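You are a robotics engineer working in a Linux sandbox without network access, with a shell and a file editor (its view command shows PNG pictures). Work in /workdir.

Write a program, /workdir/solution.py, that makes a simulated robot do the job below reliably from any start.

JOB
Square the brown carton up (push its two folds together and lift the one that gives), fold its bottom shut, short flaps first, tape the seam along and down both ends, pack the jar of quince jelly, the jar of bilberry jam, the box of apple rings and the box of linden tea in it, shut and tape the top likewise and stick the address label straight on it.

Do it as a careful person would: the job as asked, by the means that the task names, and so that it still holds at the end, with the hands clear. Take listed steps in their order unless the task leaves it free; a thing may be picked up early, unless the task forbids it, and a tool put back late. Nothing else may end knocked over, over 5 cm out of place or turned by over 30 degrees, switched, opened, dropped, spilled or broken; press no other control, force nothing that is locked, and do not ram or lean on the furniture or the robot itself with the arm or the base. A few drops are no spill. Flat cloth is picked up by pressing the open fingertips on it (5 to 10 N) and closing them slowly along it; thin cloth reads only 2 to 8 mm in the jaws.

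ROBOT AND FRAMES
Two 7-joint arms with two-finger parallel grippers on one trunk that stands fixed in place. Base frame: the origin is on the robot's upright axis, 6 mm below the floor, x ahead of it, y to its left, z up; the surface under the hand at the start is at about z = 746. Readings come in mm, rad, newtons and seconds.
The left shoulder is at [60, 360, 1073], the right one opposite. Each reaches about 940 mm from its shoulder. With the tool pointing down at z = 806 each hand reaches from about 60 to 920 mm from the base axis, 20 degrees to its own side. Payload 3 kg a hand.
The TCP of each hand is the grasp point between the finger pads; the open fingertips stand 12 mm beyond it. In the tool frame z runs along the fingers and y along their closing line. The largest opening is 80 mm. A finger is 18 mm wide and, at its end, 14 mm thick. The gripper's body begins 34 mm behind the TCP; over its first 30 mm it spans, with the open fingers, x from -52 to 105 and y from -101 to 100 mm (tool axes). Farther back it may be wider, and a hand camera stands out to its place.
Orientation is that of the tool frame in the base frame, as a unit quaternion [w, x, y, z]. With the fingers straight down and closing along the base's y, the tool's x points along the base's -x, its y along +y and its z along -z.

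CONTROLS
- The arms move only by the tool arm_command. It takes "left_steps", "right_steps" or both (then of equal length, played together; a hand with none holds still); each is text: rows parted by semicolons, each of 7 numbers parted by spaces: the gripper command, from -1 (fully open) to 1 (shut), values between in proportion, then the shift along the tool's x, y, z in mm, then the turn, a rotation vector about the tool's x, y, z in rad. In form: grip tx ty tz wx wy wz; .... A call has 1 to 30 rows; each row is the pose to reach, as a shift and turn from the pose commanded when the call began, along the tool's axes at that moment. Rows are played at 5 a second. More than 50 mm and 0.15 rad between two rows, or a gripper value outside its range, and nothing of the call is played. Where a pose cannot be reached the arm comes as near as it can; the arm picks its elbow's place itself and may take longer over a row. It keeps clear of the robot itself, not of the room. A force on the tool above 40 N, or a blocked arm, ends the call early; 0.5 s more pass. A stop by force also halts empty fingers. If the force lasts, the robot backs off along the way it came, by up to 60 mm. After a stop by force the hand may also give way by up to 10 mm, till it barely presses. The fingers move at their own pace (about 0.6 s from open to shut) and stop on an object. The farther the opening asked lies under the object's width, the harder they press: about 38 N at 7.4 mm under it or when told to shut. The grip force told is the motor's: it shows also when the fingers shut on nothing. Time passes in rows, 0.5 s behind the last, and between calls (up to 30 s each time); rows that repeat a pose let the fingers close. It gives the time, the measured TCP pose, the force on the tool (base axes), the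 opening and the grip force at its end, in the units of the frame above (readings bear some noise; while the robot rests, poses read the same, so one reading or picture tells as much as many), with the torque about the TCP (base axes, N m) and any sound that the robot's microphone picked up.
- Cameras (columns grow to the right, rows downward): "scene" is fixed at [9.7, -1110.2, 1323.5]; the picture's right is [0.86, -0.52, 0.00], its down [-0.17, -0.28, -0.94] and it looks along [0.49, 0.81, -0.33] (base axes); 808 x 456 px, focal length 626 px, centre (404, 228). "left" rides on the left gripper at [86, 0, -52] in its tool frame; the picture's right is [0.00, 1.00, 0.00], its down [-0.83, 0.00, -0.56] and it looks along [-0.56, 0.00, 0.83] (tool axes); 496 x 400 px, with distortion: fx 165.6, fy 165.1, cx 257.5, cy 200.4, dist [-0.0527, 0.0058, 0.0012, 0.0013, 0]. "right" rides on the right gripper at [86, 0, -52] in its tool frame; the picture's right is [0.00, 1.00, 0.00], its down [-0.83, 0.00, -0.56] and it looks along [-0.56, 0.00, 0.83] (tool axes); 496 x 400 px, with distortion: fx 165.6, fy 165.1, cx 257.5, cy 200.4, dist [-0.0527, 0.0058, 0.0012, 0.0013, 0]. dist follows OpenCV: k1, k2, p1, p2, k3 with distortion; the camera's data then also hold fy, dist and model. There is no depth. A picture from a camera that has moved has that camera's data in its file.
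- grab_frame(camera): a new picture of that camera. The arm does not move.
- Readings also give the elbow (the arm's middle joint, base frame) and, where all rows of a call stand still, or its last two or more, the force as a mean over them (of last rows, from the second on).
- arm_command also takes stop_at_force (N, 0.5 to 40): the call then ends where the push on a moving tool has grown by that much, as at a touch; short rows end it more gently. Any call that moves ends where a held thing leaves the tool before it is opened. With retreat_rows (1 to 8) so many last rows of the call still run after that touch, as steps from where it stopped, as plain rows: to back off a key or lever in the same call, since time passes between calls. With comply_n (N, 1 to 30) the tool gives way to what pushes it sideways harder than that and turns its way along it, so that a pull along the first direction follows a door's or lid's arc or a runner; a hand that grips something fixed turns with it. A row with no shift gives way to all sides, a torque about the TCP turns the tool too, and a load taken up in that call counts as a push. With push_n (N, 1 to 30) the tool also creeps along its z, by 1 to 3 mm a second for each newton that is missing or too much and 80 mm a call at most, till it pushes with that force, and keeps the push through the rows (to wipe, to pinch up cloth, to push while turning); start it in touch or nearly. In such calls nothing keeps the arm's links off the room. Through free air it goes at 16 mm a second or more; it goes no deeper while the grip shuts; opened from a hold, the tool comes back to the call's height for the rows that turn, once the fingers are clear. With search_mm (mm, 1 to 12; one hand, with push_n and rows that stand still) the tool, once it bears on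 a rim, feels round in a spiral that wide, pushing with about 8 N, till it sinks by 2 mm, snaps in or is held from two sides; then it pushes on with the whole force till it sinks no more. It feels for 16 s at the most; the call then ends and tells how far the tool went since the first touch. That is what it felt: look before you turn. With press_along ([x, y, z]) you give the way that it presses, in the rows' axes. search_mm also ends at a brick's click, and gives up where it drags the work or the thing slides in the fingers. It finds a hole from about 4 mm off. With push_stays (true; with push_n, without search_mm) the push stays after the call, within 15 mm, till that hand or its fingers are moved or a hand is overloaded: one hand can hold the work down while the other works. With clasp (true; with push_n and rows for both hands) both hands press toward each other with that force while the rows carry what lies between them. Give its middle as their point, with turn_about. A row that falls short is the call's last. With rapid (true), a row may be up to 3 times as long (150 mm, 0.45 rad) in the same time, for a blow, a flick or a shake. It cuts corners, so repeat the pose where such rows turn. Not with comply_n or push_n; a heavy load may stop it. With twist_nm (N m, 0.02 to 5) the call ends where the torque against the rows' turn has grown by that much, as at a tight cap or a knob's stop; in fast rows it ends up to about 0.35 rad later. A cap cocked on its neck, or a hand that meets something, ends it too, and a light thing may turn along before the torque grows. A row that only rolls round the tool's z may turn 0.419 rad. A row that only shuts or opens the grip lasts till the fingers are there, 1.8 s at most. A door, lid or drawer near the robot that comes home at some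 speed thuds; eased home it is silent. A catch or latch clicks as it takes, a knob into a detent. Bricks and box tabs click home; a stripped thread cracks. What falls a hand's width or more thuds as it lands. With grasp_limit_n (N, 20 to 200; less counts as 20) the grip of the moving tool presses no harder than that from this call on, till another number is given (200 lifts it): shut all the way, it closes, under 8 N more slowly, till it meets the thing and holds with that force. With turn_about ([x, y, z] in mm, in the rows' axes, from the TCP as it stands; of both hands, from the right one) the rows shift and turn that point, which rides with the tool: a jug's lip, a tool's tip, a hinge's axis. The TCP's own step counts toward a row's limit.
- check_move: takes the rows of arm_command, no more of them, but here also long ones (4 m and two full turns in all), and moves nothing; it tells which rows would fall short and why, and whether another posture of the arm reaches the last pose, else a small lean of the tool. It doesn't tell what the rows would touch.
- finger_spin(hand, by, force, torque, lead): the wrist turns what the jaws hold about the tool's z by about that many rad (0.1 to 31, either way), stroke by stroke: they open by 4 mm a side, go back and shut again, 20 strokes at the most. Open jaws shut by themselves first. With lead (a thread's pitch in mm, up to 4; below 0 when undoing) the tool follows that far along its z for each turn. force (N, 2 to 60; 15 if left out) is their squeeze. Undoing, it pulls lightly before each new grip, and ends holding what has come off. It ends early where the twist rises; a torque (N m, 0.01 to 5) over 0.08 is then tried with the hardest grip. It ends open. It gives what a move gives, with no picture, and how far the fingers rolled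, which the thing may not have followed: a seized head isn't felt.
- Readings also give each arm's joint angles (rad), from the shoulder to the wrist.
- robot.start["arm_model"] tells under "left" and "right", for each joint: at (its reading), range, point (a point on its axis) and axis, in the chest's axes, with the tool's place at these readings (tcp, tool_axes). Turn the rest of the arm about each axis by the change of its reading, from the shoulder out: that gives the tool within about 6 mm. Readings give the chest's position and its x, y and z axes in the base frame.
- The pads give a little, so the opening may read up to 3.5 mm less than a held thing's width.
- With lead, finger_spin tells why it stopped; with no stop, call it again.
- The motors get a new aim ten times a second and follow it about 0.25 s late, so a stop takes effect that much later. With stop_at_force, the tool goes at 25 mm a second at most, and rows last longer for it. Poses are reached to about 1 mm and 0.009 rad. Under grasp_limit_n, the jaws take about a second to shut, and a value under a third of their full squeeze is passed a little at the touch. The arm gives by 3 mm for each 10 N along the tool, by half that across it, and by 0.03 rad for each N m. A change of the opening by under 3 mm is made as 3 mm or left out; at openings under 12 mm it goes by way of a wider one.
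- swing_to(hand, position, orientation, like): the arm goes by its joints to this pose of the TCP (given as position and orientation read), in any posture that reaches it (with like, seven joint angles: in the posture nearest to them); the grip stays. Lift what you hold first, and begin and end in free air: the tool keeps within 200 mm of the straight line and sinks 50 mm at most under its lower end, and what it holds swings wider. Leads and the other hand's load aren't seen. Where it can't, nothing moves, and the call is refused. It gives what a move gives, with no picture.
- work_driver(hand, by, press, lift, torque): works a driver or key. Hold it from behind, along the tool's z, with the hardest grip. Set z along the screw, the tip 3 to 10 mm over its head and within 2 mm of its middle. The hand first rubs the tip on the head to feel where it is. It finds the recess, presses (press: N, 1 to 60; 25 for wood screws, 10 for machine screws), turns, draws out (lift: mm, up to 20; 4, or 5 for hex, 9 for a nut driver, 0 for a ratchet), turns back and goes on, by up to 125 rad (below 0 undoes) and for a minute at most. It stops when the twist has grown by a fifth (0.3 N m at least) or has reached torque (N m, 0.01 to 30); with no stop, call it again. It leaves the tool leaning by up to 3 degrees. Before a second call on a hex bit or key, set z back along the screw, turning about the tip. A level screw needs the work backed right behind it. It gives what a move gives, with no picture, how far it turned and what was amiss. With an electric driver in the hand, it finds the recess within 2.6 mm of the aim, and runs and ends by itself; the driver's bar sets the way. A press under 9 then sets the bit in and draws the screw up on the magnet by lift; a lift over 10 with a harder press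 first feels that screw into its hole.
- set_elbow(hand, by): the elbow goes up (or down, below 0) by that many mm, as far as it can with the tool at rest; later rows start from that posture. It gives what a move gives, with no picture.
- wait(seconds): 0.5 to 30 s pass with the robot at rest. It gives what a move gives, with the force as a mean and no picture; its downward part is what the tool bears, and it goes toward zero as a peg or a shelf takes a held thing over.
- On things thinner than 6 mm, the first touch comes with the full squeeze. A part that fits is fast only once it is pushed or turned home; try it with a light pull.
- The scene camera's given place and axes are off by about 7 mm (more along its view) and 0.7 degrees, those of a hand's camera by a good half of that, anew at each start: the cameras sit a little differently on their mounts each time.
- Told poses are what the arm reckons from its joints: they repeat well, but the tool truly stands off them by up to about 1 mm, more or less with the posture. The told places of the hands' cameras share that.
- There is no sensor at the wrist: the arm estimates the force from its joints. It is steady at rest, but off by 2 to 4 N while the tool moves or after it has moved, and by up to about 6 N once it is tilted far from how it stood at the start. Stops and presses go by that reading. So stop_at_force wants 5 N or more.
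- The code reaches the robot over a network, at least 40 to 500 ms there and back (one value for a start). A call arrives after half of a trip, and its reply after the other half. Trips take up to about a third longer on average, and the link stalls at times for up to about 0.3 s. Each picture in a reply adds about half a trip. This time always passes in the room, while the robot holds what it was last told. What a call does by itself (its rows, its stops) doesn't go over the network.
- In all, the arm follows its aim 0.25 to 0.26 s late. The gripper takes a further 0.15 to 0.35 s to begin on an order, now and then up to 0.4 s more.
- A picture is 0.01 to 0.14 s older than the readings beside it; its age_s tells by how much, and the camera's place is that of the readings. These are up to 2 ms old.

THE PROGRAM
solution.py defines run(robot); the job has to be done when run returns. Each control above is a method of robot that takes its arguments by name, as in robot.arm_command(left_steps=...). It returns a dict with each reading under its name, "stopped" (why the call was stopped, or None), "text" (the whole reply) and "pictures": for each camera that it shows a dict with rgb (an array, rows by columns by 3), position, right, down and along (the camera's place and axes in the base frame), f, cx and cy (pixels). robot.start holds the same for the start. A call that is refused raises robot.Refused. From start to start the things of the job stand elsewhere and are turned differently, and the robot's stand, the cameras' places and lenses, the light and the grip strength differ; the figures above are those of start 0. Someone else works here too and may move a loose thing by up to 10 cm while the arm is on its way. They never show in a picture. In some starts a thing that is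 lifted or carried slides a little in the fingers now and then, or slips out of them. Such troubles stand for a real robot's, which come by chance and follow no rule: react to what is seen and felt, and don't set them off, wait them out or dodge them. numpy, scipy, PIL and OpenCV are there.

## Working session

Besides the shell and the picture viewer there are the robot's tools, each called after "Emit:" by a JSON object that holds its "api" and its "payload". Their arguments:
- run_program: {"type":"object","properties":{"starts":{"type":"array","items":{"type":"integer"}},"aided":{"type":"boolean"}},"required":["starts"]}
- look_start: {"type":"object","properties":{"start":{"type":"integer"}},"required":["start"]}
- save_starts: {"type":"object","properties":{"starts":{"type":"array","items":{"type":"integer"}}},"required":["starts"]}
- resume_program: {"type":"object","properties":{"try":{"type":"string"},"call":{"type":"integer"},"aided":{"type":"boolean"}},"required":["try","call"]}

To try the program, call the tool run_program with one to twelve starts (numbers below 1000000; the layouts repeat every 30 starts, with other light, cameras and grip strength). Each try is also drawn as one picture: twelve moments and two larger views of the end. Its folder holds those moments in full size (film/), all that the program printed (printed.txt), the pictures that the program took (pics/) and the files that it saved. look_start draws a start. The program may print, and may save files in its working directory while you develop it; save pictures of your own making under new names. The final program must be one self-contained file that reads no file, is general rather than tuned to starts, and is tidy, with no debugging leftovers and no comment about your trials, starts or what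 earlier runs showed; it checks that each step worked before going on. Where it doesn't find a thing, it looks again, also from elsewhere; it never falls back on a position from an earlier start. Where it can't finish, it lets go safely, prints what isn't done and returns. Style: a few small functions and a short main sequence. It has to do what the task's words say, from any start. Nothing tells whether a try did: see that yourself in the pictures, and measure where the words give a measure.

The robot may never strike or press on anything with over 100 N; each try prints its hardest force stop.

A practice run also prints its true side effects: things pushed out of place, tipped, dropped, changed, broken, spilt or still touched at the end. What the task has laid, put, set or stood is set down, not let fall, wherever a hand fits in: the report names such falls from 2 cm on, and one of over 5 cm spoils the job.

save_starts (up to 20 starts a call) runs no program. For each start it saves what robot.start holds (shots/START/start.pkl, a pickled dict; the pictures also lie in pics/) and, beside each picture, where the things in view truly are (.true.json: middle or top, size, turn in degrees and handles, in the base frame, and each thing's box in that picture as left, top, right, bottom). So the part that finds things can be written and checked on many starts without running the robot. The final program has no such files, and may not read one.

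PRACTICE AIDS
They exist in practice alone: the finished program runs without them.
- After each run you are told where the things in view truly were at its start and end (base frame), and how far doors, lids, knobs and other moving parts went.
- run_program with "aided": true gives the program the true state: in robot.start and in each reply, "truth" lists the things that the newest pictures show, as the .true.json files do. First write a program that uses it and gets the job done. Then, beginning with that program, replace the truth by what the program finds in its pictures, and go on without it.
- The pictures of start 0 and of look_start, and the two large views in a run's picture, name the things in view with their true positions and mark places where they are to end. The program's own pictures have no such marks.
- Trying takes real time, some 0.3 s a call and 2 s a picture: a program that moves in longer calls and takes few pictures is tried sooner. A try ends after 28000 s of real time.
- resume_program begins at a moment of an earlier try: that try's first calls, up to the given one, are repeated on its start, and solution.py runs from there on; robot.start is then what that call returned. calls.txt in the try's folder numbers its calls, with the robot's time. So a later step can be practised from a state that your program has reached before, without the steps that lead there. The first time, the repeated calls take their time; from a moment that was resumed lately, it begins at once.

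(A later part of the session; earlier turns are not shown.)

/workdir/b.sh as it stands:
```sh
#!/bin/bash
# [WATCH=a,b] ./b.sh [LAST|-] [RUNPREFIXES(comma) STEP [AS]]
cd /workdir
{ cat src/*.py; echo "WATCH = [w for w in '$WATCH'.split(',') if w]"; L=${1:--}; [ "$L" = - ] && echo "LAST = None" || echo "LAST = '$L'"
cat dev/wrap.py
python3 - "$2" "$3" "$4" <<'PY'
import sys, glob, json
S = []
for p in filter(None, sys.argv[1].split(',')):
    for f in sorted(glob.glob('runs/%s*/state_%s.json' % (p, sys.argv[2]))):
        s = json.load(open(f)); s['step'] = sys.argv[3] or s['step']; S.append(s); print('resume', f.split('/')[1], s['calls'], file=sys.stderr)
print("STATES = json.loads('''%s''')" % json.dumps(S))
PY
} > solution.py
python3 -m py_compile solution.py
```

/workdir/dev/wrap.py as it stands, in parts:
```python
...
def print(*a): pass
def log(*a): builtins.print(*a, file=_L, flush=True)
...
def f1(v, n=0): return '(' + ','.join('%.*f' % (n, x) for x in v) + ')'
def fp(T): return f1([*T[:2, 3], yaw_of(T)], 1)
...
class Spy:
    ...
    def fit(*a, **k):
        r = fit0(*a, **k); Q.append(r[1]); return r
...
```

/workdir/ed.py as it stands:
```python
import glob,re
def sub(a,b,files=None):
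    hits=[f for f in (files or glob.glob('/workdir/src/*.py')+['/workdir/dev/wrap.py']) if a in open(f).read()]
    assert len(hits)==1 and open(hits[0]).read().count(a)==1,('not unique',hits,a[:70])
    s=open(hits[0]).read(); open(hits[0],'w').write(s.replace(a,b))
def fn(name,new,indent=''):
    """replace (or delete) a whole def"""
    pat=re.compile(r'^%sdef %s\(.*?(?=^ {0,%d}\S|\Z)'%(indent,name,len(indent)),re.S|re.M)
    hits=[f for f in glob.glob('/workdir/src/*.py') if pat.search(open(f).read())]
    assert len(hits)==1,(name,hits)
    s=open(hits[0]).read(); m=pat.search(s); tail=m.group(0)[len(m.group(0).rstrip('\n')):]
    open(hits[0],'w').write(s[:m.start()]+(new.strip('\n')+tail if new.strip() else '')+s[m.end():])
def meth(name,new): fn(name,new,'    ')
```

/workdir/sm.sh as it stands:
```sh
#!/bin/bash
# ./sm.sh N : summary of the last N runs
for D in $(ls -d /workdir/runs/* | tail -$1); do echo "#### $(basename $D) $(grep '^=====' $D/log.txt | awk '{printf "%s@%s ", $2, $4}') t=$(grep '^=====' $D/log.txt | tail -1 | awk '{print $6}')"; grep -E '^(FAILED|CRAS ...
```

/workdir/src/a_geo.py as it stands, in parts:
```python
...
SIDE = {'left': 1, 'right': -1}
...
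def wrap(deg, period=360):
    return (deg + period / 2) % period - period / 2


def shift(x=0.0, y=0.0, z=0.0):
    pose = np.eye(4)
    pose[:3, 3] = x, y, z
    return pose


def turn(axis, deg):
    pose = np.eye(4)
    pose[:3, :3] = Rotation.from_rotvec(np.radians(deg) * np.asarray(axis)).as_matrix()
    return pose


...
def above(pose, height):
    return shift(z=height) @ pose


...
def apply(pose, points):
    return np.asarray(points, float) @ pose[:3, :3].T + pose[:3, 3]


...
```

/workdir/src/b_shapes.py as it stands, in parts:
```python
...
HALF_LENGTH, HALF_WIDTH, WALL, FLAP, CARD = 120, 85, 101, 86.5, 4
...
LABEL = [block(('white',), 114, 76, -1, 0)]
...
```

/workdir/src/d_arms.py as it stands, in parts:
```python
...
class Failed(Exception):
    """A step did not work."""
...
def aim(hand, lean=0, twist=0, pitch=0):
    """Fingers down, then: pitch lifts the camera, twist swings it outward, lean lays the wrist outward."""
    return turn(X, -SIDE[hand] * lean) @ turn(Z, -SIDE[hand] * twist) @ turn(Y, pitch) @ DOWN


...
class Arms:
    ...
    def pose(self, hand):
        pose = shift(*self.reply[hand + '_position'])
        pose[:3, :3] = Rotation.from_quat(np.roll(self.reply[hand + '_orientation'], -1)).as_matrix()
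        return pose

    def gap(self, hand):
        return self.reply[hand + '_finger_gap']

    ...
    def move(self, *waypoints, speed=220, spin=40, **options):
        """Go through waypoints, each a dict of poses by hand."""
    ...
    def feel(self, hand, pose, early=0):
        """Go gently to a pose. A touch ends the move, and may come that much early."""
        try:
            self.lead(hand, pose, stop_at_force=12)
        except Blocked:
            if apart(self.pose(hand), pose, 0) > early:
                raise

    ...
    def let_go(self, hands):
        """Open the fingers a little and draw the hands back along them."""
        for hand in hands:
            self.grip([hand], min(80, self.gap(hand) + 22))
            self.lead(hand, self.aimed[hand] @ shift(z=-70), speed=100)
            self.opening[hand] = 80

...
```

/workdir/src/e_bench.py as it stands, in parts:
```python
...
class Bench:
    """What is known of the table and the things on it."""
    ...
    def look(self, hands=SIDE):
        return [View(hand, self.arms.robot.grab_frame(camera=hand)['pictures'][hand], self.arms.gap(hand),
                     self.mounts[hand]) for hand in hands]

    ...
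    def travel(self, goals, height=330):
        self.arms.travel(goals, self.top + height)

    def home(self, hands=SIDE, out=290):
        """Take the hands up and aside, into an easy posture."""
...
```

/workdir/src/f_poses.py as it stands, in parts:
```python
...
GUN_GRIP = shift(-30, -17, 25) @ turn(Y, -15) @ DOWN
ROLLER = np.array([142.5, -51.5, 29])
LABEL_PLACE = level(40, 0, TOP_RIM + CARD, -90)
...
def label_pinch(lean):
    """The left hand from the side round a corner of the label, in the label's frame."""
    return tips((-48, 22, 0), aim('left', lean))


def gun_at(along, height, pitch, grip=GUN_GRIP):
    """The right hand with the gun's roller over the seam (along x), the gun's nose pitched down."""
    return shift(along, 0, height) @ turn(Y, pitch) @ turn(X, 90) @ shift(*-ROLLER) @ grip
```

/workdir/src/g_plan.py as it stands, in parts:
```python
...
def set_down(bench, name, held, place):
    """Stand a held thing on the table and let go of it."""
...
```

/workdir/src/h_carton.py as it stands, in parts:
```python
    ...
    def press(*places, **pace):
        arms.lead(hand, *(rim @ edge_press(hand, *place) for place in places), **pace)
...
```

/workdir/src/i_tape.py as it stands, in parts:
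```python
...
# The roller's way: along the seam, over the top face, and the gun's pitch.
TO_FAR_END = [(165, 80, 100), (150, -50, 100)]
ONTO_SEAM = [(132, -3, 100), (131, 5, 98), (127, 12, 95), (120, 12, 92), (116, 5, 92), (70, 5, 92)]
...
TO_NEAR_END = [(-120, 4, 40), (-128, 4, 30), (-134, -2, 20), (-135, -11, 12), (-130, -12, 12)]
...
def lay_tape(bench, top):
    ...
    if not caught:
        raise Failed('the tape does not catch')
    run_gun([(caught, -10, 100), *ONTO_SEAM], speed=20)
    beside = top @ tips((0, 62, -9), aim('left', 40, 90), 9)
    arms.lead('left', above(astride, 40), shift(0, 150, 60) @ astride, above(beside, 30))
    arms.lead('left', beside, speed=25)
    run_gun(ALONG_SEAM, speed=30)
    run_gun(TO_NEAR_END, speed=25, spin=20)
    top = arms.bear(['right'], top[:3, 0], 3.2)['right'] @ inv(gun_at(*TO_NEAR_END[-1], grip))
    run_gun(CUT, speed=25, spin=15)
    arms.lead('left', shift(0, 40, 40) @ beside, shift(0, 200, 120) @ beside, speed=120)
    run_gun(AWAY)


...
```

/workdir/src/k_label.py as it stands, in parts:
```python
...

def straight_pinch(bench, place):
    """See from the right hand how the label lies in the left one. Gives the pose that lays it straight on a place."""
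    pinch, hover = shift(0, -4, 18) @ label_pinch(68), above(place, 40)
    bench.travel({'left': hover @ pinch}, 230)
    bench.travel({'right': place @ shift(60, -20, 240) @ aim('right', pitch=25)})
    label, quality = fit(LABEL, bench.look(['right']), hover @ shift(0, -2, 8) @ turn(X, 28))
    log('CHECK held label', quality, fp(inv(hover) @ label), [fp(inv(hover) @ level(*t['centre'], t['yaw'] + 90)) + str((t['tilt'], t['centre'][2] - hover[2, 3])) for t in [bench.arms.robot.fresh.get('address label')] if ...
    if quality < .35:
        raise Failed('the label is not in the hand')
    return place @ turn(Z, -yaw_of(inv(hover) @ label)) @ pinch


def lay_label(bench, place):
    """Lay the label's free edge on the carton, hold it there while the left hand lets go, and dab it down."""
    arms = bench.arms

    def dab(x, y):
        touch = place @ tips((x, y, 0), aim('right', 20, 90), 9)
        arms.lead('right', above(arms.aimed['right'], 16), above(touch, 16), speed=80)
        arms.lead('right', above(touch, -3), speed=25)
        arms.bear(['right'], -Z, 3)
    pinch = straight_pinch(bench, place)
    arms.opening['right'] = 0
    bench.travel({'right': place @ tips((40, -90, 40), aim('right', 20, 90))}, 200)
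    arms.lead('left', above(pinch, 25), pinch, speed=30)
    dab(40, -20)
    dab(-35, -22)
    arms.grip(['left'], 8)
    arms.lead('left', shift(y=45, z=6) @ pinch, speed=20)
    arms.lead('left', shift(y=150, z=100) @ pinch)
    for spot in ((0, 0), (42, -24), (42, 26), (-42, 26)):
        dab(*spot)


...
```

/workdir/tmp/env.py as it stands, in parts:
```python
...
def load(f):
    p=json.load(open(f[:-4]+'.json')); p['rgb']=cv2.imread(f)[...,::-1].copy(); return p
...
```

```bash
cd /workdir && cat dev/wrap.py; python3 - <<'E'
import json,glob,numpy as np
np.set_printoptions(precision=0,suppress=True,linewidth=200)
for f in sorted(glob.glob('runs/07*/state_make_room.json')):
    s=json.load(open(f)); 
    print(f.split('/')[1], np.array(s['table'])[::2,:2].ravel(), round(s['top']))
E
```

```text
# ---- development wrapper
import base64, builtins, json, pickle, sys, time, traceback, zlib
np.set_printoptions(precision=1, suppress=True, linewidth=250)
_L = open('log.txt', 'w')
def print(*a): pass
def log(*a): builtins.print(*a, file=_L, flush=True)
NAMES = {'apple rings': ('box of apple rings', 90), 'linden tea': ('box of linden tea', 90), 'quince jelly': ('jar of quince jelly', 0), 'bilberry jam': ('jar of bilberry jam', 0), 'feeder': ('address label', 90), 'tape gun': ('blue tape gun', 0), 'leaflet': ('leaflet', 90)}
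PIV = {'left bottom': (0, 120, 46.5), 'right bottom': (0, -120, 46.5), 'left top': (0, 120, -46.5), 'right top': (0, -120, -46.5),
       'front bottom': (85, 0, 50.5), 'back bottom': (-85, 0, 50.5), 'front top': (85, 0, -50.5), 'back top': (-85, 0, -50.5)}
def f1(v, n=0): return '(' + ','.join('%.*f' % (n, x) for x in v) + ')'
def fp(T): return f1([*T[:2, 3], yaw_of(T)], 1)
def carton_truth(t):
    got = {n: t['brown carton ' + n + ' flap'] for n in PIV if 'brown carton ' + n + ' flap' in t}
    s = ' '.join('%s%s=%.0f' % (n[0], n.split()[1][0], g['now']) for n, g in got.items() if abs(g['now']) > 2)
    w = [t[n]['now'] if 'back' not in n else 180 - t[n]['now'] for n in t if n.endswith(' wall') and 'now' in t[n]]
    if w: s += ' w=%.0f' % w[0]
    if w and w[0] < 70:
        c = t.get('brown carton inside')
        if c and 'top' in c: s += ' flat' + fp(level(*c['top'], c['yaw'] + 90) @ shift(44.5, -85))
    else:
        for p, q in (('', ' back wall'), (' left wall', ' right wall')):
            p, q = t.get('brown carton' + p), t.get('brown carton' + q)
            if p and q: s += ' c' + f1(np.add(p['centre'], q['centre']) / 2, 1); break
        c = t.get('brown carton') or t.get('brown carton inside')
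        if c and 'yaw' in c: s += ' yaw%.0f' % wrap(c['yaw'] + 90, 180)
    return s
def where():
    fs = [f for f in traceback.extract_stack()[:-2] if f.name not in ('call', 'move', 'lead', 'run', '<module>', '<listcomp>', 'spy', 'look') and f.filename == where.__code__.co_filename]
    return '>'.join(dict.fromkeys(f.name for f in fs[-3:])) + ':%d' % ([f.lineno for f in fs if f.name not in ('travel', 'home', 'bear', 'grip', 'swing', 'approach', 'locate')] or [0])[-1]
class Spy:
    def __init__(s, robot, n):
        s.r, s.n, s.start, s.Refused, s.truth, s.fresh = robot, n, robot.start, robot.Refused, {}, {}
    def __getattr__(s, name):
        def spy(**k):
            s.n += 1
            r = getattr(s.r, name)(**k)
            if name == 'grab_frame':
                t = {t['name']: t for t in r.get('truth') or []}; s.truth.update(t); s.fresh.update(t)
                return r
            if 'left_position' not in r: return r
            s.fresh = {}; s.pending = (s.n, where(), [h for h in SIDE if h + '_steps' in k], r)
            return r
        return spy
def report(arms):
    n, w, hands, r = arms.robot.pending
    extra = [l for l in r['text'].split('\n') if l and not l.startswith(('left_', 'right_', 'chest', 'time_s', 'truth', 'stops so far', 'left joints allow', 'right joints allow', 'hardest press'))]
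    if 'home' in w and not extra or 'look_around' in w and not extra: return
    log('[%d] %.0fs %s' % (n, r['time_s'], w), *('%s%s e%s F%s g%.0f' % (h[0].upper(), f1(r[h + '_position']), f1((arms.pose(h) - arms.aimed[h])[:3, 3]), f1(r[h + '_force']), r[h + '_finger_gap']) for h in hands), *('E%s' % f1(r[h + '_elbow']) for h in ['left'] if abs(r[h + '_elbow'][1]) > 470), ('## ' + ' | '.join(extra)[:330]) if extra else '')
def patch():
    move, call, in_place, locate = Arms.move, Arms.call, Bench.in_place, Bench.locate
    def spy(self, *a, **k):
        move(self, *a, **k); report(self)
        if any(w in self.robot.pending[1] for w in WATCH) and 'home' not in self.robot.pending[1]:
            inside = any(w in self.robot.pending[1] for w in ('pack_', 'deliver'))
            self.robot.grab_frame(camera=self.robot.pending[2][0] if inside else 'scene'); log('      pic', self.robot.n, carton_truth(self.robot.fresh), *(['label' + f1([*t['centre'], t['yaw'], t['tilt'], *t['foot_top_z']]) for t in [self.robot.fresh.get('address label')] if t and 'label' in self.robot.pending[1]]), *(n[:3] + f1([*t['centre'], t['yaw'], t['tilt']]) for n in GOODS for t in [self.robot.fresh.get(NAMES[n][0])] if inside and t and abs(t['centre'][1]) < 150))
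    Arms.move = spy
    def spy(self, *a, **k):
        try: call(self, *a, **k)
        except Failed: report(self); log('   q', [self.reply[h + '_joint angles'] for h in SIDE]); raise
        if 'leant' in self.reply['text']: report(self)
    Arms.call = spy
    def seen(b, name):
        t = b.arms.robot.fresh
        if name == 'carton': return carton_truth(t)
        t = t.get(NAMES[name][0]) if name in NAMES else None
        return t and f1([*t['centre'], t['yaw'] + NAMES[name][1], t['tilt']])
    global fit
    fit0 = fit; Q = []
    def fit(*a, **k):
        r = fit0(*a, **k); Q.append(r[1]); return r
    def spy(self, name, *a, **k):
        Q.clear(); r = in_place(self, name, *a, **k); log('   [%d] in_place' % self.arms.robot.n, name, r, f1([max(Q[:len(self.forms(name))]), max(Q[-len(self.forms(name)):])], 2).replace('0.', '.'), fp(self.at[name]), 'true', seen(self, name)); return r
    Bench.in_place = spy
    fallen = Bench.find_fallen
    def spy(self, name, *a):
        Q.clear()
        try: fallen(self, name, *a)
        finally: log('CHECK fallen', name, f1(np.reshape(Q, (-1, 5)).max(1), 2), f1(size_of(self, name)), fp(self.at[name]), 'true', [f1([*t['centre'], t['yaw'], t['tilt']]) for t in [self.arms.robot.truth.get(NAMES[name][0])] if t])
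    Bench.find_fallen = spy
def freeze(v):
    if isinstance(v, Part): return ('PART', v.colours, v.corners.tolist())
    if isinstance(v, np.ndarray): return ('ARR', (v.round().astype(int) if v.size > 3000 else v).tolist())
    if isinstance(v, dict): return {k: freeze(x) for k, x in v.items()}
    if isinstance(v, list):
        for n, g in [*globals().items(), *(('SHAPES[%r]' % k, x) for k, x in SHAPES.items()), *(('FORMS[%d][%d]' % (i, j), x) for i, f in enumerate(FORMS) for j, x in enumerate(f))]:
            if g is v: return ('NAME', n)
        return [freeze(x) for x in v]
    return v.item() if isinstance(v, np.generic) else v
def thaw(v):
    if isinstance(v, dict): return {k: thaw(x) for k, x in v.items()}
    if isinstance(v, list) and v:
        if v[0] == 'PART': return Part(tuple(v[1]), np.array(v[2]))
        if v[0] == 'ARR': return np.array(v[1])
        if v[0] == 'NAME': return eval(v[1])
        return [thaw(x) for x in v]
    return v
def run(robot):
    STATE = min(STATES, key=lambda s: abs(s.get('t', 0) - robot.start['time_s']) + norm(np.array(s.get('p', (0, 0, 0))) - robot.start['left_position'])) if STATES and robot.start['time_s'] > 0 else None
    patch(); spy = Spy(robot, STATE['calls'] if STATE else 0); bench = Bench(spy)
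    steps = [s if callable(s) else s[0] for s in STEPS]; names = [s.__name__ for s in steps]
    if STATE:
        vars(bench).update(thaw(STATE['bench'])); vars(bench.arms).update(thaw(STATE['arms']))
    try:
        for act in steps[names.index(STATE['step']) if STATE else 0: names.index(LAST) + 1 if LAST else None] + [None]:
            name = act.__name__ if act else (names + ['end'])[names.index(LAST or names[-1]) + 1]
            json.dump(dict(step=name, calls=spy.n, t=bench.arms.reply['time_s'], p=list(bench.arms.reply['left_position']), bench=freeze({k: v for k, v in vars(bench).items() if k != 'arms'}), arms=freeze(dict(aimed=bench.arms.aimed, opening=bench.arms.opening))), open('state_%s.json' % name, 'w'))
            log('=====', name, 'call', spy.n, 't', bench.arms.reply['time_s'])
            if act and not attempt(bench, act): raise Failed('gave up')
            if name == 'survey':
                json.dump(spy.truth, open('truth.json', 'w'))
                log('top %.1f' % bench.top, [t['foot_top_z'][0] for n, t in spy.truth.items() if 'quince' in n], *(n + fp(p) for n, p in bench.at.items()))
            if name == 'make_room' and act: log(*(n + fp(p) + ' room %.0f' % bench.room(apply(p, spaces()[n]), FIXED).min() for n, p in bench.spots.items()))
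    except Failed as e:
        log('FAILED', name, str(e)[:200]); builtins.print('FAILED', name)
    except Exception:
        log('CRASH', traceback.format_exc()[-900:]); builtins.print('CRASH', name)
    for c in ('scene', 'left', 'right'): spy.grab_frame(camera=c)
    log('END', carton_truth(spy.fresh))Traceback (most recent call last):
  File "<stdin>", line 5, in <module>
KeyError: 'table'
```

```bash
cd /workdir && python3 - <<'E'
import json,glob,numpy as np
np.set_printoptions(precision=0,suppress=True,linewidth=200)
for f in sorted(glob.glob('runs/07*/state_make_room.json')):
    s=json.load(open(f))['bench']; 
    print(f.split('/')[1], np.array(s['table'][2])[::2,:2].ravel(), round(s['top']))
E
grep -h "squaring(" runs/074*/log.txt; ls runs/074_start16/pics | head -20 | tr '\n' ' '; rm -f tmp/m.png; ./show.py 074_start16 3 330 scene:0 left:0 left:1 left:2 right:1 right:2
```

```text
072_start32 [ 309. -663.  945. -695. 1006.  525.  370.  557.] 743
072_start40 [ 345. -721.  977. -777. 1083.  440.  451.  495.] 730
072_start43 [ 312. -719.  931. -792. 1072.  413.  453.  486.] 748
072_start48 [ 288.  530.  386. -659.  981. -610.  884.  579.] 741
072_start53 [ 257. -610.  884. -615.  895.  601.  268.  606.] 744
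072_start54 [ 251. -598.  880. -611.  906.  600.  276.  613.] 736
072_start56 [ 261.  530.  302. -686.  930. -665.  889.  551.] 741
072_start58 [ 221. -620.  845. -671.  942.  541.  319.  592.] 750
074_start14 [ 296. -587.  907. -644. 1018.  551.  407.  608.] 745
074_start15 [ 404.  540.  516. -672. 1146. -613. 1034.  598.] 740
074_start16 [ 451.  492.  578. -702. 1189. -637. 1062.  558.] 740
074_start17 [ 301.  692.  371. -528. 1005. -492.  935.  728.] 736
074_start2 [ 312. -659.  946. -689. 1002.  527.  369.  557.] 749
074_start20 [ 233.  627.  331. -593.  970. -542.  872.  678.] 730
074_start21 [ 302. -624.  925. -676. 1025.  538.  402.  590.] 732
074_start25 [ 372. -626.  994. -655. 1051.  550.  429.  580.] 743
074_start53 [ 257. -610.  884. -615.  894.  600.  268.  605.] 744
074_start56 [ 261.  531.  301. -686.  930. -666.  890.  551.] 741
squaring(525.0,55.0,0.0) room 33 folding(510.0,0.0,0.0) room 38 taping(512.5,92.5,99.0) room 27
squaring(570.0,40.0,0.0) room 28 folding(570.0,0.0,0.0) room 28 taping(565.7,79.6,95.0) room 89
squaring(630.0,-20.0,12.0) room 26 folding(600.0,50.0,0.0) room 25 taping(615.5,14.7,88.0) room 48
squaring(480.0,55.0,-6.0) room 28 folding(480.0,10.0,0.0) room 30 taping(512.5,92.5,99.0) room 84
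squaring(465.0,-5.0,0.0) room 25 folding(480.0,0.0,0.0) room 31 taping(574.0,-13.3,88.0) room 13
squaring(450.0,55.0,3.0) room 31 folding(480.0,-10.0,0.0) room 25 taping(465.0,122.6,104.0) room 27
squaring(480.0,55.0,0.0) room 30 folding(500.0,-20.0,0.0) room 25 taping(497.6,93.2,100.0) room 27
squaring(525.0,40.0,6.0) room 25 folding(520.0,0.0,0.0) room 28 taping(527.6,91.5,98.0) room 40
squaring(435.0,40.0,0.0) room 14 folding(500.0,-70.0,0.0) room 17 taping(481.6,108.2,102.0) room 28
squaring(450.0,-50.0,-3.0) room 13 folding(440.0,-60.0,0.0) room 14 taping(513.4,62.8,97.0) room 22
000_left.json 000_left.png 000_right.json 000_right.png 000_scene.json 000_scene.png 001_left.json 001_left.png 002_right.json 002_right.png 004_left.json 004_left.png 005_right.json 005_right.png 007_left.json 007_left.png 008_right.json 008_right.png 011_left.json 011_left.png 
```

View /workdir/tmp/m.png

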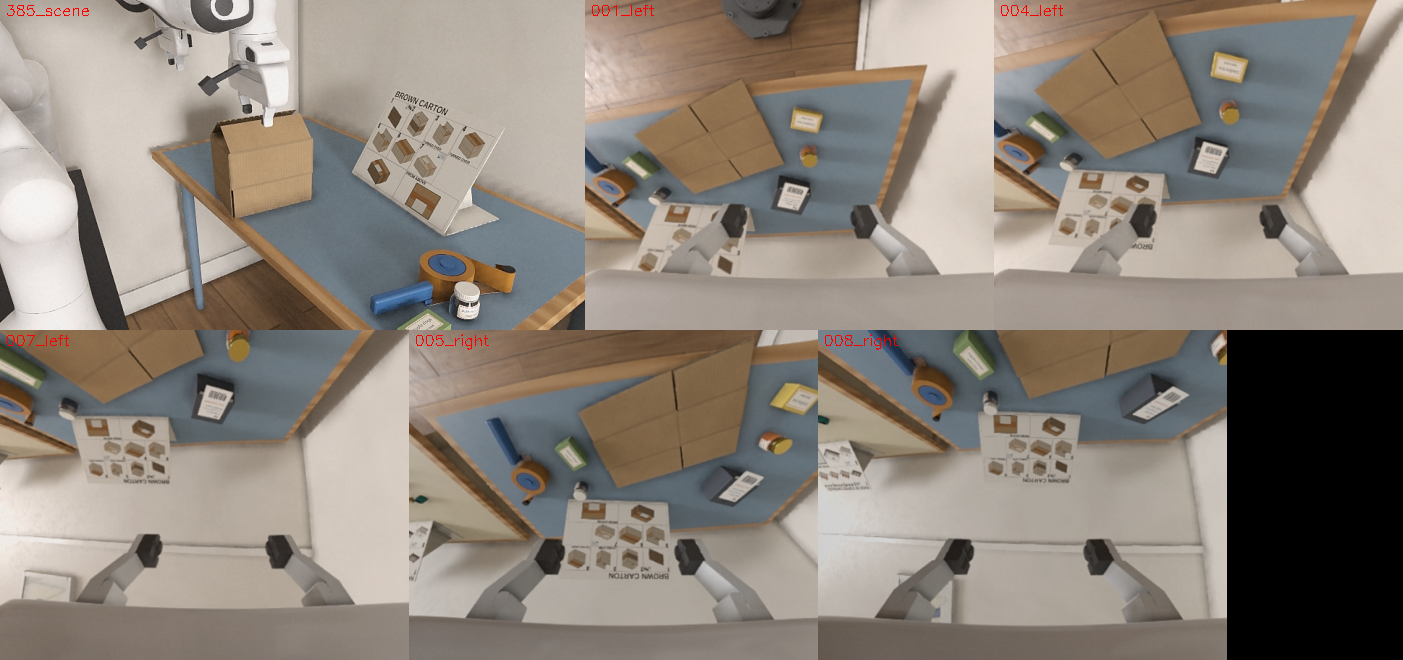

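```bash
cd /workdir && grep -E "CHECK (held )?label" runs/07[1-4]*/log.txt | sed 's/runs\///; s/\/log.txt//' | cut -c1-170; grep -B6 -A2 "leant" runs/074_start53/log.txt | cut -c1-260; grep -l leant runs/0[67]*/log.txt; cat src/j_pack.py
```

```text
071_start4:CHECK label 0.6875 (-5.4,2.7,-1.1) (449.4,35.5,0.2) None 
071_start4:CHECK label 0.71875 (-3.6,3.1,-1.5) (449.8,35.6,0.1) None 
072_start40:CHECK label 0.8571428571428571 (-1.5,1.4,0.3)
072_start40:CHECK label 0.8721804511278195 (-1.1,1.6,0.1)
072_start43:CHECK label 0.7669172932330827 (-6.3,2.1,0.5)
072_start43:CHECK label 0.7575757575757576 (-3.2,3.1,-0.3)
072_start48:CHECK label 0.5985401459854015 (-6.6,-0.0,3.6)
072_start48:CHECK label 0.6267605633802817 (-5.3,0.7,4.6)
072_start54:CHECK label 0.7076923076923077 (-4.4,3.0,-1.2)
072_start54:CHECK label 0.7054263565891473 (-4.9,3.1,-0.8)
072_start58:CHECK label 0.7480916030534351 (2.4,3.5,-0.2)
072_start58:CHECK label 0.7251908396946565 (3.5,3.5,-0.5)
073_start48:CHECK held label 0.6125 (-0.1,1.9,2.4) ['(-2.2,3.1,0.4)(34, np.float64(-1.6562999114455579))']
073_start48:CHECK label 0.574468085106383 (-0.6,-0.1,-0.8)
073_start48:CHECK label 0.6115107913669064 (-6.2,-0.1,-0.5)
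074_start14:CHECK held label 0.625 (-2.1,1.0,3.2) ['(-2.8,5.0,0.0)(33, np.float64(-1.2168084312054361))']
074_start14:CHECK label 0.7535211267605634 (0.8,3.1,-2.6)
074_start14:CHECK label 0.7591240875912408 (-4.9,3.5,-3.0)
074_start17:CHECK held label 0.5875 (-1.4,1.6,3.1) ['(-2.4,4.6,0.7)(33, np.float64(-1.7596069972090618))']
074_start17:CHECK label 0.7553956834532374 (-1.2,0.8,1.1)
074_start17:CHECK label 0.7391304347826086 (-6.9,3.0,-0.1)
074_start2:CHECK held label 0.625 (-1.0,0.6,2.5) ['(-1.5,3.6,-0.7)(34, np.float64(-2.9794410864635665))']
074_start2:CHECK label 0.7552447552447552 (3.6,0.7,-4.5)
074_start2:CHECK label 0.7571428571428571 (3.7,0.7,-4.3)
074_start20:CHECK held label 0.6375 (0.3,1.0,3.7) ['(-1.2,3.4,0.7)(33, np.float64(-1.6683817939123173))']
074_start20:CHECK label 0.6567164179104478 (2.8,0.5,-4.0)
074_start20:CHECK label 0.664179104477612 (2.7,1.0,-3.5)
074_start25:CHECK held label 0.6625 (-0.9,0.9,4.1) ['(-0.6,4.0,0.4)(33, np.float64(-1.783074786119073))']
074_start25:CHECK label 0.7536231884057971 (1.6,1.5,-5.1)
074_start25:CHECK label 0.753731343283582 (4.3,2.6,-4.3)
074_start53:CHECK held label 0.6375 (-1.2,0.5,4.0) ['(-2.0,4.7,1.6)(33, np.float64(-2.599377310679415))']
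074_start53:CHECK label 0.7205882352941176 (6.4,-0.0,-3.4)
074_start53:CHECK label 0.7142857142857143 (6.1,-0.2,-3.2)
074_start56:CHECK held label 0.6375 (-0.6,1.0,3.4) ['(-2.4,5.1,0.6)(33, np.float64(-1.616866516102732))']
074_start56:CHECK label 0.7559055118110236 (3.9,2.9,-1.5)
074_start56:CHECK label 0.7637795275590551 (2.7,2.1,-3.5)
[279] 554s take>close_in>feel:488 L(663,148,774) e(0,0,-0) F(-1,-1,0) g68 
[280] 556s take>close_in>grip:937 L(663,148,775) e(0,0,0) F(-1,-1,0) g46 
[281] 558s pack_box>stow>carry:977 L(663,148,875) e(0,0,0) F(-0,-0,-2) g46 
[282] 562s deliver>travel:1303 L(527,-94,1043) e(-0,-0,-0) F(-0,-0,1) g46 
[285] 564s stow>carry>deliver:1307 L(528,-94,913) e(0,-0,0) F(-0,-0,-0) g46 
[286] 570s carry>deliver>feel:488 L(528,-94,784) e(0,-0,1) F(-1,-1,-1) g46 
[287] 572s pack_box>stow>grip:1311 L(528,-94,784) e(1,-0,1) F(-1,-1,-0) g63 ## the left forearm leant on something, up to 10 N
[287] 572s pack_box>stow>grip:1311 L(528,-94,784) e(1,-0,1) F(-1,-1,-0) g63 ## the left forearm leant on something, up to 10 N
[288] 574s pack>pack_box>stow:1312 L(528,-93,811) e(-0,0,28) F(-0,-0,-1) g63 ## the left forearm leant on something, up to 9 N
[288] 574s pack>pack_box>stow:1312 L(528,-93,811) e(-0,0,0) F(-0,-0,-1) g63 ## the left forearm leant on something, up to 9 N
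[289] 576s attempt>pack>pack_box:1324 L(528,-53,812) e(-0,-0,-0) F(-0,-1,-0) g63 
[290] 578s pack>pack_box>grip:1325 L(528,-52,812) e(-0,0,0) F(-0,-1,0) g0 
runs/064_start0/log.txt
runs/065_start0/log.txt
runs/067_start26/log.txt
runs/074_start53/log.txt
# ------------------------------------------------------------------ packing


def stow(bench, name, place):
    """Carry one of the goods into the open carton, where place(hand) gives the hand's pose but for its height."""
    arms, hand = bench.arms, bench.hand_for[name]

    def deliver(held):
        def goal():
            pose = bench.at['carton'] @ place(hand)
            lowest = apply(pose @ held, bench.shapes[name][0].corners)[:, 2].min()
            return above(pose, bench.top + CARD - lowest)
        bench.travel({hand: above(goal(), 260)})
        if not bench.unmoved('carton'):
            bench.locate('carton')
            bench.travel({hand: above(goal(), 260)})
        arms.lead(hand, above(goal(), 190), above(goal(), 130), speed=90)
        arms.feel(hand, goal(), 20)
    carry(bench, name, deliver)
    del bench.at[name]
    arms.grip([hand], arms.gap(hand) + 16)
    arms.lead(hand, above(arms.aimed[hand], 28), speed=50)


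def pack_box(bench, name):
    """Set a box down with its edge on the far short flap, and push it on to that end of the carton."""
    arms = bench.arms
    stow(bench, name, lambda hand: shift(26, -24 * SIDE[hand]) @ aim(hand, 13))
    hand = bench.hand_for[name]

    def reach(along, height, lean):
        return bench.at['carton'] @ shift(26, along * SIDE[hand], height) @ aim(hand, lean)
    clear = size_of(bench, name)[2] + 32
    arms.lead(hand, reach(17, clear, -6), speed=50, spin=20)
    arms.grip([hand], 0)
    arms.lead(hand, reach(17, 44, -6), reach(-13, 44, 0), speed=30)
    for gap in (15, 30, 45):
        arms.grip([hand], gap)
    arms.lead(hand, reach(0, 50, 0), reach(0, 220, 0), speed=90)


def pack_jar(bench, name):
    """Stand a jar between the boxes."""
    stow(bench, name, lambda hand: turn(Z, 180 * JARS.index(name)) @ shift(31) @ aim(hand, pitch=-4))
    hand = bench.hand_for[name]
    bench.arms.lead(hand, above(bench.arms.aimed[hand], 140), speed=90)


def pack(bench):
    for name in (*BOXES[::-1], *JARS):
        if name in bench.at:
            bench.locate('carton')
            (pack_box if name in BOXES else pack_jar)(bench, name)
    bench.home()
```

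```bash
cd /workdir && grep -h leant runs/06[4-7]*/log.txt | cut -c1-230 | uniq | head; ls runs/074_start53; grep -E "^\[2[7-9][0-9]\]" runs/074_start53/log.txt | cut -c1-150 | head -12; sed -n 283,290p runs/074_start53/calls.txt | cut -c1-200; grep "^top" runs/074_start53/log.txt; ls runs/074_start53/pics | grep png | sed -n '1,200p' | tr '\n' ' ' | grep -oE "2[6-9][0-9]_[a-z]*" | tr '\n' ' '; ls runs/074_start53/film
```

```text
[285] 631s drop>travel:1557 R(692,-330,865) e(0,0,0) F(1,1,-0) g51 ## the right forearm leant on something, up to 31 N | stopped in row 18 (right hand): the arm was blocked (forearm on something outside); the commanded pose is now
[323] 688s carry>drop>let_go:492 L(658,423,839) e(0,0,0) F(0,-1,1) g69 ## the left wrist leant on something, up to 41 N | stopped in row 4 (left hand): the arm was blocked (hand on something outside); the commanded pose is now the
[324] 690s set_down>travel:941 L(658,423,949) e(0,0,0) F(-0,0,2) g69 ## the left wrist leant on something, up to 36 N | stopped in row 5 (left hand): the arm was blocked; the commanded pose is now the measured one
[326] 693s attempt>let_go:492 L(658,423,950) e(0,0,0) F(0,1,1) g80 ## the left wrist leant on something, up to 28 N | stopped in row 2 (left hand): the arm was blocked; the commanded pose is now the measured one
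[327] 694s attempt>let_go>grip:491 R(600,-144,1098) e(0,-0,0) F(2,-1,-1) g80 ## the left wrist leant on something, up to 4 N
[111] 232s home>travel:1413 L(334,153,976) e(0,0,0) F(1,3,-0) g22 R(508,-130,1007) e(0,0,0) F(2,-1,0) g80 E(49,569,1323) ## the left forearm leant on something, up to 80 N | stopped in row 2 (left hand): the arm was blocked (forea
[112] 235s home>travel:1004 L(334,143,997) e(0,0,0) F(1,1,-1) g22 R(508,-129,1024) e(0,0,0) F(2,2,1) g80 E(48,571,1322) ## the left forearm leant on something, up to 56 N | stopped in row 3 (left hand): the arm was blocked (forear
[113] 237s attempt>let_go>grip:491 L(334,143,996) e(0,0,-0) F(2,0,-0) g44 E(48,572,1321) ## the left forearm leant on something, up to 32 N
[113] 237s attempt>let_go>grip:491 L(334,143,996) e(0,1,-0) F(2,0,-0) g44 E(48,572,1321) ## the left forearm leant on something, up to 32 N
[114] 240s attempt>let_go:492 L(333,145,994) e(0,0,0) F(2,1,-0) g44 E(48,572,1321) ## the left forearm leant on something, up to 71 N | stopped in row 2 (left hand): the arm was blocked; the commanded pose is now the measured one
calls.txt
film
film.png
log.txt
pics
printed.txt
solution.py
state_end.json
state_fold_bottom.json
state_fold_top.json
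state_make_room.json
state_pack.json
state_press_label.json
state_square_up.json
state_stand_up.json
state_stick_label.json
state_survey.json
state_tape_bottom.json
state_tape_top.json
state_turn_over.json
truth.json
[271] 536s drag_clear>travel:917 L(700,109,803) e(-0,-1,-0) F(-0,1,-1) g0 
[272] 538s carry>take>drag_clear:918 L(701,109,792) e(0,-0,1) F(0,-1,2) g0 
[273] 540s take>drag_clear>bear:919 L(701,109,792) e(0,-0,2) F(-1,-0,4) g0 
[274] 543s carry>take>drag_clear:920 L(660,150,850) e(-0,-0,0) F(-2,-0,-0) g0 
[275] 548s approach>travel:948 L(661,150,859) e(0,0,-0) F(-0,0,1) g80 
[277] 551s close_in>travel:929 L(663,148,820) e(-0,0,-0) F(-0,-0,-1) g68 
[279] 554s take>close_in>feel:488 L(663,148,774) e(0,0,-0) F(-1,-1,0) g68 
[280] 556s take>close_in>grip:937 L(663,148,775) e(0,0,0) F(-1,-1,0) g46 
[281] 558s pack_box>stow>carry:977 L(663,148,875) e(0,0,0) F(-0,-0,-2) g46 
[282] 562s deliver>travel:1303 L(527,-94,1043) e(-0,-0,-0) F(-0,-0,1) g46 
[285] 564s stow>carry>deliver:1307 L(528,-94,913) e(0,-0,0) F(-0,-0,-0) g46 
[286] 570s carry>deliver>feel:488 L(528,-94,784) e(0,-0,1) F(-1,-1,-1) g46 
283 561.8 s grab_frame
284 562.0 s grab_frame
285 564.4 s arm_command
286 570.4 s arm_command
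287 572.2 s arm_command
288 573.7 s arm_command
289 575.5 s arm_command
290 577.7 s arm_command
top 743.6 [744.0] feeder(517.3,384.3,-15.4) tape gun(477.7,-414.8,-2.0) leaflet(667.8,-165.1,-2.3) apple rings(335.1,-294.0,-16.4) linden tea(698.8,107.8,27.2) quince jelly(318.6,397.0,-171.6) bilberry jam(552.7,-253.3,-175.9) carton(449.5,-13.2,-3.4)
260_left 266_left 267_right 271_left 272_right 283_left 284_right 288_left 289_right 291_left 292_right 00_0s.png
01_61s.png
02_99s.png
03_144s.png
04_203s.png
05_286s.png
06_442s.png
07_612s.png
08_808s.png
09_949s.png
10_1108s.png
11_1204s.png
```

```bash
cd /workdir && cat src/h_carton.py
```

```text
# ------------------------------------------------------------------ erecting and shutting the carton


def slide_flat(bench):
    """Slide the flat carton to its spot under the fingertips of both hands."""
    arms, goal = bench.arms, bench.spots['squaring'] @ inv(FLAT_TO_TUBE)
    for _ in range(5):
        start = bench.locate('carton')
        if apart(start, goal, 200) < 16:
            return
        path = [pose @ inv(start) for pose in slide_path(bench, start, goal) if abs(yaw_of(inv(start) @ pose)) < 110]
        frame = level(*start[:3, 3], -yaw_of(path[-1]) / 2)
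        press = both(lambda hand: tips((0, SIDE[hand] * 120, 11), aim(hand, 0, 90)), frame=frame)
        arms.opening = dict.fromkeys(SIDE, 0)
        bench.travel(moved(shift(z=150), press))
        if bench.in_place('carton', bench.look()):
            arms.move(moved(shift(z=12), press))
            arms.move(press, speed=10)
            press = arms.bear(SIDE, -Z, 3)
            arms.move(*(moved(change, press) for change in path), speed=90, spin=30)
            bench.at['carton'] = path[-1] @ start
        arms.move(moved(shift(z=30), arms.aimed))
        arms.opening = dict.fromkeys(SIDE, 80)
    raise Failed('the flat carton does not slide to its place')


def square_up(bench):
    """Push the folds together, lift the right one till the walls are square, and tuck a flap in to keep them so."""
    arms = bench.arms
    slide_flat(bench)
    arms.opening = dict.fromkeys(SIDE, 50)
    tube = bench.approach('carton', lambda: both(fold_side, frame=above(bench.at['carton'], 130) @ FLAT_TO_TUBE))
    tube = tube @ FLAT_TO_TUBE
    arms.move(both(fold_side, frame=above(tube, 12)))
    arms.move(both(fold_side, frame=above(tube, -2)), speed=6)
    arms.bear(SIDE, -Z, 2.5)
    felt = {hand: above(tube, (arms.pose(hand) - tube @ fold_side(hand))[2, 3]) for hand in SIDE}

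    def push(angle, depth):
        return {hand: felt[hand] @ fold_push(hand, angle, depth) for hand in SIDE}
    arms.move(push(1.2, -10), push(1.2, -3), push(1.2, 5), push(8, 6), speed=12)
    if apart(arms.pose('right'), arms.aimed['right'], 0) < 2:
        raise Failed('the fingers have missed the folds')
    arms.move(*(push(angle, np.interp(angle, (15, 45, 92), (6, 3, 4))) for angle in range(12, 93, 4)), speed=45)
    arms.bear(['right'], -Z, 4.5, slack=3)
    arms.lead('left', tube @ shift(y=15, z=3) @ fold_push('left', 92), speed=30)
    arms.opening['left'] = 0
    arms.lead('left', tube @ shift(y=30, z=130) @ fold_push('left', 92), tube @ tips((-50, 190, 220), aim('left', 70)),
              tube @ shift(y=25, z=30) @ flap_tuck(-10))
    arms.call('set_elbow', hand='left', by=300)
    tuck = [tube @ flap_tuck(angle) for angle in range(-10, 81, 15)]
    arms.lead('left', *tuck, speed=50)
    arms.lead('left', *tuck[::-1], tube @ shift(y=40) @ flap_tuck(-10), speed=50)
    arms.lead('right', tube @ shift(y=-40, z=40) @ fold_push('right', 92), speed=30)
    arms.opening = dict.fromkeys(SIDE, 80)
    bench.expect(TUBE[1], tube)


def roll_over(bench, start, end, spot):
    """Clasp the carton by its end walls, roll it from one (height, roll) to another, and set it down on a spot."""
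    arms = bench.arms
    arms.opening = dict.fromkeys(SIDE, 80)
    bench.locate('carton')
    carton = look_over(bench)
    bench.travel(both(clasp, *start, 25, frame=carton), 300)
    arms.move(both(clasp, *start, frame=carton), speed=25)
    arms.move(*(both(clasp, 180, start[1] + t * (end[1] - start[1]), frame=between(carton, spot, t))
                for t in np.linspace(0, 1, 13)), both(clasp, end[0] + 12, end[1], frame=spot), speed=100)
    arms.move(both(clasp, *end, frame=spot), both(clasp, *end, 25, frame=spot), speed=25)
    arms.move(both(clasp, 200, end[1], 40, frame=spot), both(clasp, 330, end[1], 80, frame=spot))


def look_over(bench):
    """Bring the hands over the carton from both sides, and give its pose."""
    height = size_of(bench, 'carton')[2] + 150
    return bench.approach('carton', lambda: both(lambda hand: shift(0, SIDE[hand] * 200, height) @ aim(hand, 0, 45),
                                                 frame=shift(*bench.at['carton'][:3, 3])))


def stand_up(bench):
    roll_over(bench, (105, -45), (137, 45), bench.spots['folding'] @ shift(16))
    bench.expect(ON_FLAPS[1], bench.spots['folding'])


def turn_over(bench):
    slide_shut(bench, BOTTOM_RIM, bench.spots['folding'])
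    roll_over(bench, (105, -180), (85, 0), bench.spots['folding'])
    bench.expect(OPEN, bench.spots['folding'])


def crease(bench, hand, height):
    """Fold a short flap down by its edge, so that it stays half shut."""
    arms = bench.arms
    rim = above(look_over(bench), height)

    def press(*places, **pace):
        arms.lead(hand, *(rim @ edge_press(hand, *place) for place in places), **pace)
    arms.opening[hand] = 0
    bench.home(set(SIDE) - {hand}, 450)
    press((0, -50), (0, -8))
    press((0, 3), speed=20)
    press(*((angle, 3 - min(angle, 40) / 30) for angle in range(10, 91, 10)), (90, 8), speed=40)
    press(*((angle, 0) for angle in (90, 75, 60, 45, 35)), (35, -50), speed=80)
    arms.opening[hand] = 80


def pinch_flap(arms, hand):
    arms.grip([hand], 0)
    if arms.gap(hand) < 1:
        raise Failed('a long flap is not between the fingers')


def fold_shut(bench, height, upright):
    """Crease the short flaps that still stand upright, hold both down, and fold the long ones over them."""
    arms = bench.arms
    bench.locate('carton')
    for hand in upright:
        crease(bench, hand, height)
        bench.locate('carton')
    rim = above(bench.at['carton'], height)
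    bench.travel({'left': rim @ short_press('left', 30), 'right': rim @ shift(y=-50, z=25) @ short_press('right', 30)})
    arms.lead('right', above(rim @ short_press('right', 30), 25))
    arms.move(*(both(short_press, angle, frame=rim) for angle in (30, 45, 60, 75, 92)), speed=40)
    arms.lead('right', rim @ long_pinch('right', 0), speed=80)
    pinch_flap(arms, 'right')
    arms.lead('right', *(rim @ long_pinch('right', angle) for angle in (10, 22, 34, 45)), spin=20)
    arms.lead('left', *(rim @ tips(point, aim('left', pitch=22), -9) for point in ((12, 0, 30), (20, 0, 120))), speed=80)
    arms.lead('right', *(rim @ long_pinch('right', angle) for angle in (55, 64, 72)), spin=20)
    arms.opening['left'] = 50
    arms.lead('left', shift(y=100, z=30) @ arms.aimed['left'], above(rim @ long_pinch('left', 0, 120), 60),
              rim @ long_pinch('left', 0, 60), rim @ long_pinch('left', 0))
    pinch_flap(arms, 'left')
    arms.lead('left', *(rim @ long_pinch('left', angle) for angle in range(8, 69, 12)), spin=20)
    arms.move(both(long_pinch, 55, frame=rim), both(long_pinch, 36, frame=rim), spin=30)
    arms.grip(SIDE, 30)
    arms.move(both(long_pinch, 36, 60, frame=rim))
    arms.opening = dict.fromkeys(SIDE, 80)


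def slide_shut(bench, height, goal):
    """Press the long flaps down with both hands and slide the carton to a goal, unless it is there."""
    arms = bench.arms

    def over(part):
        carton = bench.at['carton']
        return both(long_press, 15, 30, frame=level(*carton[:2, 3], bench.top + height, part * yaw_of(carton)))
    for _ in range(4):
        if apart(bench.locate('carton'), goal, 300) < 20:
            return
        arms.opening = dict.fromkeys(SIDE, 0)
        bench.travel(over(.25), height + 160)
        arms.move(over(.5), over(.75), over(1))
        if bench.in_place('carton', bench.look()):
            start, end = above(bench.at['carton'], height), above(goal, height)
            arms.move(*(both(long_press, angle, frame=start) for angle in (15, 30, 45, 55)), speed=50)
            arms.move(*(both(long_press, angle, frame=start) for angle in (70, 80, 92)), speed=25)
            press = arms.bear(SIDE, -Z, 4.5)
            arms.move(*(moved(between(start, end, t) @ inv(start), press) for t in np.linspace(.1, 1, 10)),
                      speed=100, spin=30)
            bench.at['carton'] = goal
            arms.move(*(both(long_press, angle, frame=end) for angle in (90, 70, 50, 30)), speed=80)
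        arms.move(over(1), over(.75), over(.5), over(.25))
        arms.opening = dict.fromkeys(SIDE, 80)
    raise Failed('the carton does not slide to its place')


def fold_bottom(bench):
    fold_shut(bench, BOTTOM_RIM, ['right'])
    bench.expect(BOTTOM_UP, bench.at['carton'])


def fold_top(bench):
    fold_shut(bench, TOP_RIM, ['right', 'left'])
    bench.expect(TOP_UP, bench.at['carton'])
```

```bash
cd /workdir && cp -r src src_c8 && python3 - <<'E'
from ed import *
import re,glob
meth('bear','''
    def creep(self, hands, direction, depth, slack):
        """Creep along a direction till each hand is held back by depth: a light, springy press. Tells if it is."""
        gone = 0
        while gone < depth + slack:
            missing = {hand: depth - apply(self.aimed[hand] - self.pose(hand), Z * 12) @ direction for hand in hands}
            if max(map(abs, missing.values())) < .8:
                return True
            self.move({hand: shift(*direction * missing[hand]) @ self.aimed[hand] for hand in hands}, speed=15)
            gone += max(map(abs, missing.values()))
        return False

    def bear(self, hands, depth, slack=12):
        """Bear down lightly on what is under the fingertips. Gives the poses that do so."""
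        if not self.creep(hands, -Z, depth, slack):
            raise Failed('there was nothing to press on')
        return {hand: self.aimed[hand] for hand in hands}
''')
sub("""    top = arms.bear(['right'], top[:3, 0], 3.2)['right'] @ inv(gun_at(*TO_NEAR_END[-1], grip))
""","""    arms.creep(['right'], top[:3, 0], 3.2, slack=0)
    top = arms.aimed['right'] @ inv(gun_at(*TO_NEAR_END[-1], grip))
""")
for f in glob.glob('src/*.py'):
    s=open(f).read(); t=re.sub(r"(arms\.bear\([^\n]*?), -Z,",r"\1,",s); t=re.sub(r"^ +log\(.*\n","",t,flags=re.M); open(f,'w').write(t)
sub("TO_FAR_END = [(165, 80, 100),","TO_FAR_END = [(165, 80, 88),")
fn('straight_pinch','''
def check_label_held(bench, place, pinch):
    """Bring the label over its place, and see from the right hand that it has come along."""
    bench.travel({'left': above(pinch, 40)}, 230)
    bench.travel({'right': place @ shift(60, -20, 240) @ aim('right', pitch=25)})
    if fit(LABEL, bench.look(['right']), place @ shift(0, -2, 48) @ turn(X, 28))[1] < .35:
        raise Failed('the label is not in the hand')
''')
sub("""    pinch = straight_pinch(bench, place)
""","""    pinch = place @ shift(0, -4, 18) @ label_pinch(68)
    check_label_held(bench, place, pinch)
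""")
sub("""        except Failed:
            set_down(bench, name, held, origin)
""","""        except Failed:
            bench.home()
            set_down(bench, name, held, origin)
""")
sub("bench.top + CARD - lowest","bench.top + CARD + 2 - lowest")
fn('attempt','''
def clear_hands(bench):
    """Let go of everything; what a hand carries is first lowered till it stands."""
    arms = bench.arms
    for hand in SIDE:
        with suppress(Failed):
            if arms.gap(hand) > arms.opening[hand] + 15:
                arms.feel(hand, above(arms.aimed[hand], bench.top + 20 - arms.aimed[hand][2, 3]))
        with suppress(Failed):
            arms.let_go([hand])
    with suppress(Failed):
        bench.home()


def attempt(bench, act):
    """Do a step, and try again with the hands cleared if it fails. Tells whether it is done."""
    for _ in range(3):
        try:
            act(bench)
            return True
        except Failed as failure:
            print(f'{act.__name__}: {failure}')
        clear_hands(bench)
    return False
''')
sub("arms.gap(hand) > arms.opening[hand] + 15","arms.gap(hand) > 15 and arms.reply[hand + '_finger_force'] > 8")
sub("def print(*a): pass","def print(*a): log('RETRY', str(a[0])[:170])")
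sub("""    Bench.find_fallen = spy
""","""    Bench.find_fallen = spy
    global gun_grip, find_label, is_taped, check_label_held
    gg, fl, it, ch = gun_grip, find_label, is_taped, check_label_held
    def gun_grip(bench, top):
        grip = gg(bench, top); log('CHECK gun', Q[-1], apply(GUN_GRIP @ inv(grip), [(0, 0, 29), ROLLER]).ravel(), bench.arms.reply['right_finger_force']); return grip
    def true_label(bench):
        t = bench.arms.robot.truth; l = t.get('address label'); c = [t[n]['yaw'] for n in ('brown carton', 'brown carton back wall') if n in t and 'yaw' in t[n]]
        return l and [f1([wrap(l['yaw'] - y, 90) for y in c], 1), l['tilt']]
    def find_label(bench):
        try: label = fl(bench)
        except Failed: log('CHECK label failed', Q[-1], true_label(bench)); raise
        log('CHECK label %.2f' % Q[-1], fp(inv(bench.at['carton'] @ LABEL_PLACE) @ label), 'true', true_label(bench)); return label
    def check_label_held(*a):
        try: ch(*a)
        finally: log('CHECK held', Q[-1])
    def is_taped(*a):
        global all
        def all(g): v = [np.mean(p > .07).round(2) for p in g.gi_frame.f_locals['.0'].__reduce__()[1][0]]; log('CHECK tape', *v); return builtins.all(g)
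        try: return it(*a)
        finally: del all
""")
E
grep -n "log(" src/*.py; grep -n " all(" src/*.py; grep -n "bear(" src/*.py; WATCH=lay_label,dab ./b.sh; sed -i 's/CHECK label 0.\[5-9\].\*,-?\[01\].\[0-9\]\\)|/CHECK held 0.[5-7]|/' sm.sh; cat sm.sh | tail -1 | cut -c200-520
python3 - <<'E'
import numpy as np
g=(np.mean(part > .07) > .8 for part in (np.ones(3), *[np.zeros(2)]))
print(g.gi_frame.f_locals['.0'].__reduce__()[1][0])
E
```

```text
src/b_shapes.py:3:# log(R/G), log(G/B) and log brightness, relative to the gripper's white shell
src/c_vision.py:25:        red, green, blue = np.log(self.smooth / np.median(self.smooth[-40:, 100:-100], (0, 1))).transpose(2, 0, 1)
src/i_tape.py:71:        red, green, _ = np.log(sample(view.smooth, view.project(apply(top, [strip, strip * (5, 1, 1)]))) + 1).T
src/i_tape.py:75:    return all(np.mean(part > .07) > .8 for part in (seam, *ends))
src/d_arms.py:168:    def bear(self, hands, depth, slack=12):
src/g_plan.py:135:    press = arms.bear([hand], 2.5)[hand]
src/h_carton.py:19:            press = arms.bear(SIDE, 3)
src/h_carton.py:36:    arms.bear(SIDE, 2.5)
src/h_carton.py:45:    arms.bear(['right'], 4.5, slack=3)
src/h_carton.py:157:            press = arms.bear(SIDE, 4.5)
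src/i_tape.py:36:    arms.bear(['left'], 4.5)
src/k_label.py:32:        arms.bear(['right'], 3)
src/k_label.py:76:    depth = (arms.bear(['right'], 3.5)['right'] - dabs[0])[2, 3]
rep -E '^(FAILED|CRASH|RETRY|CHECK)|False|## [^h]' $D/log.txt | grep -vE 'CHECK tape 1.0 1.0 1.0|CHECK gun 0.[45]|CHECK held 0.[5-7]|feel:square_up:[0-9]+ +## left hand out|False.*flat' | sed -E 's/^(\[[0-9]+\]) [0-9]+s ([a-z_]+>)*/\1 /' | tr -s ' ' | cut -c1-${W:-230} | tail -${T:-6}; done
(array([1., 1., 1.]), array([0., 0.]))
```

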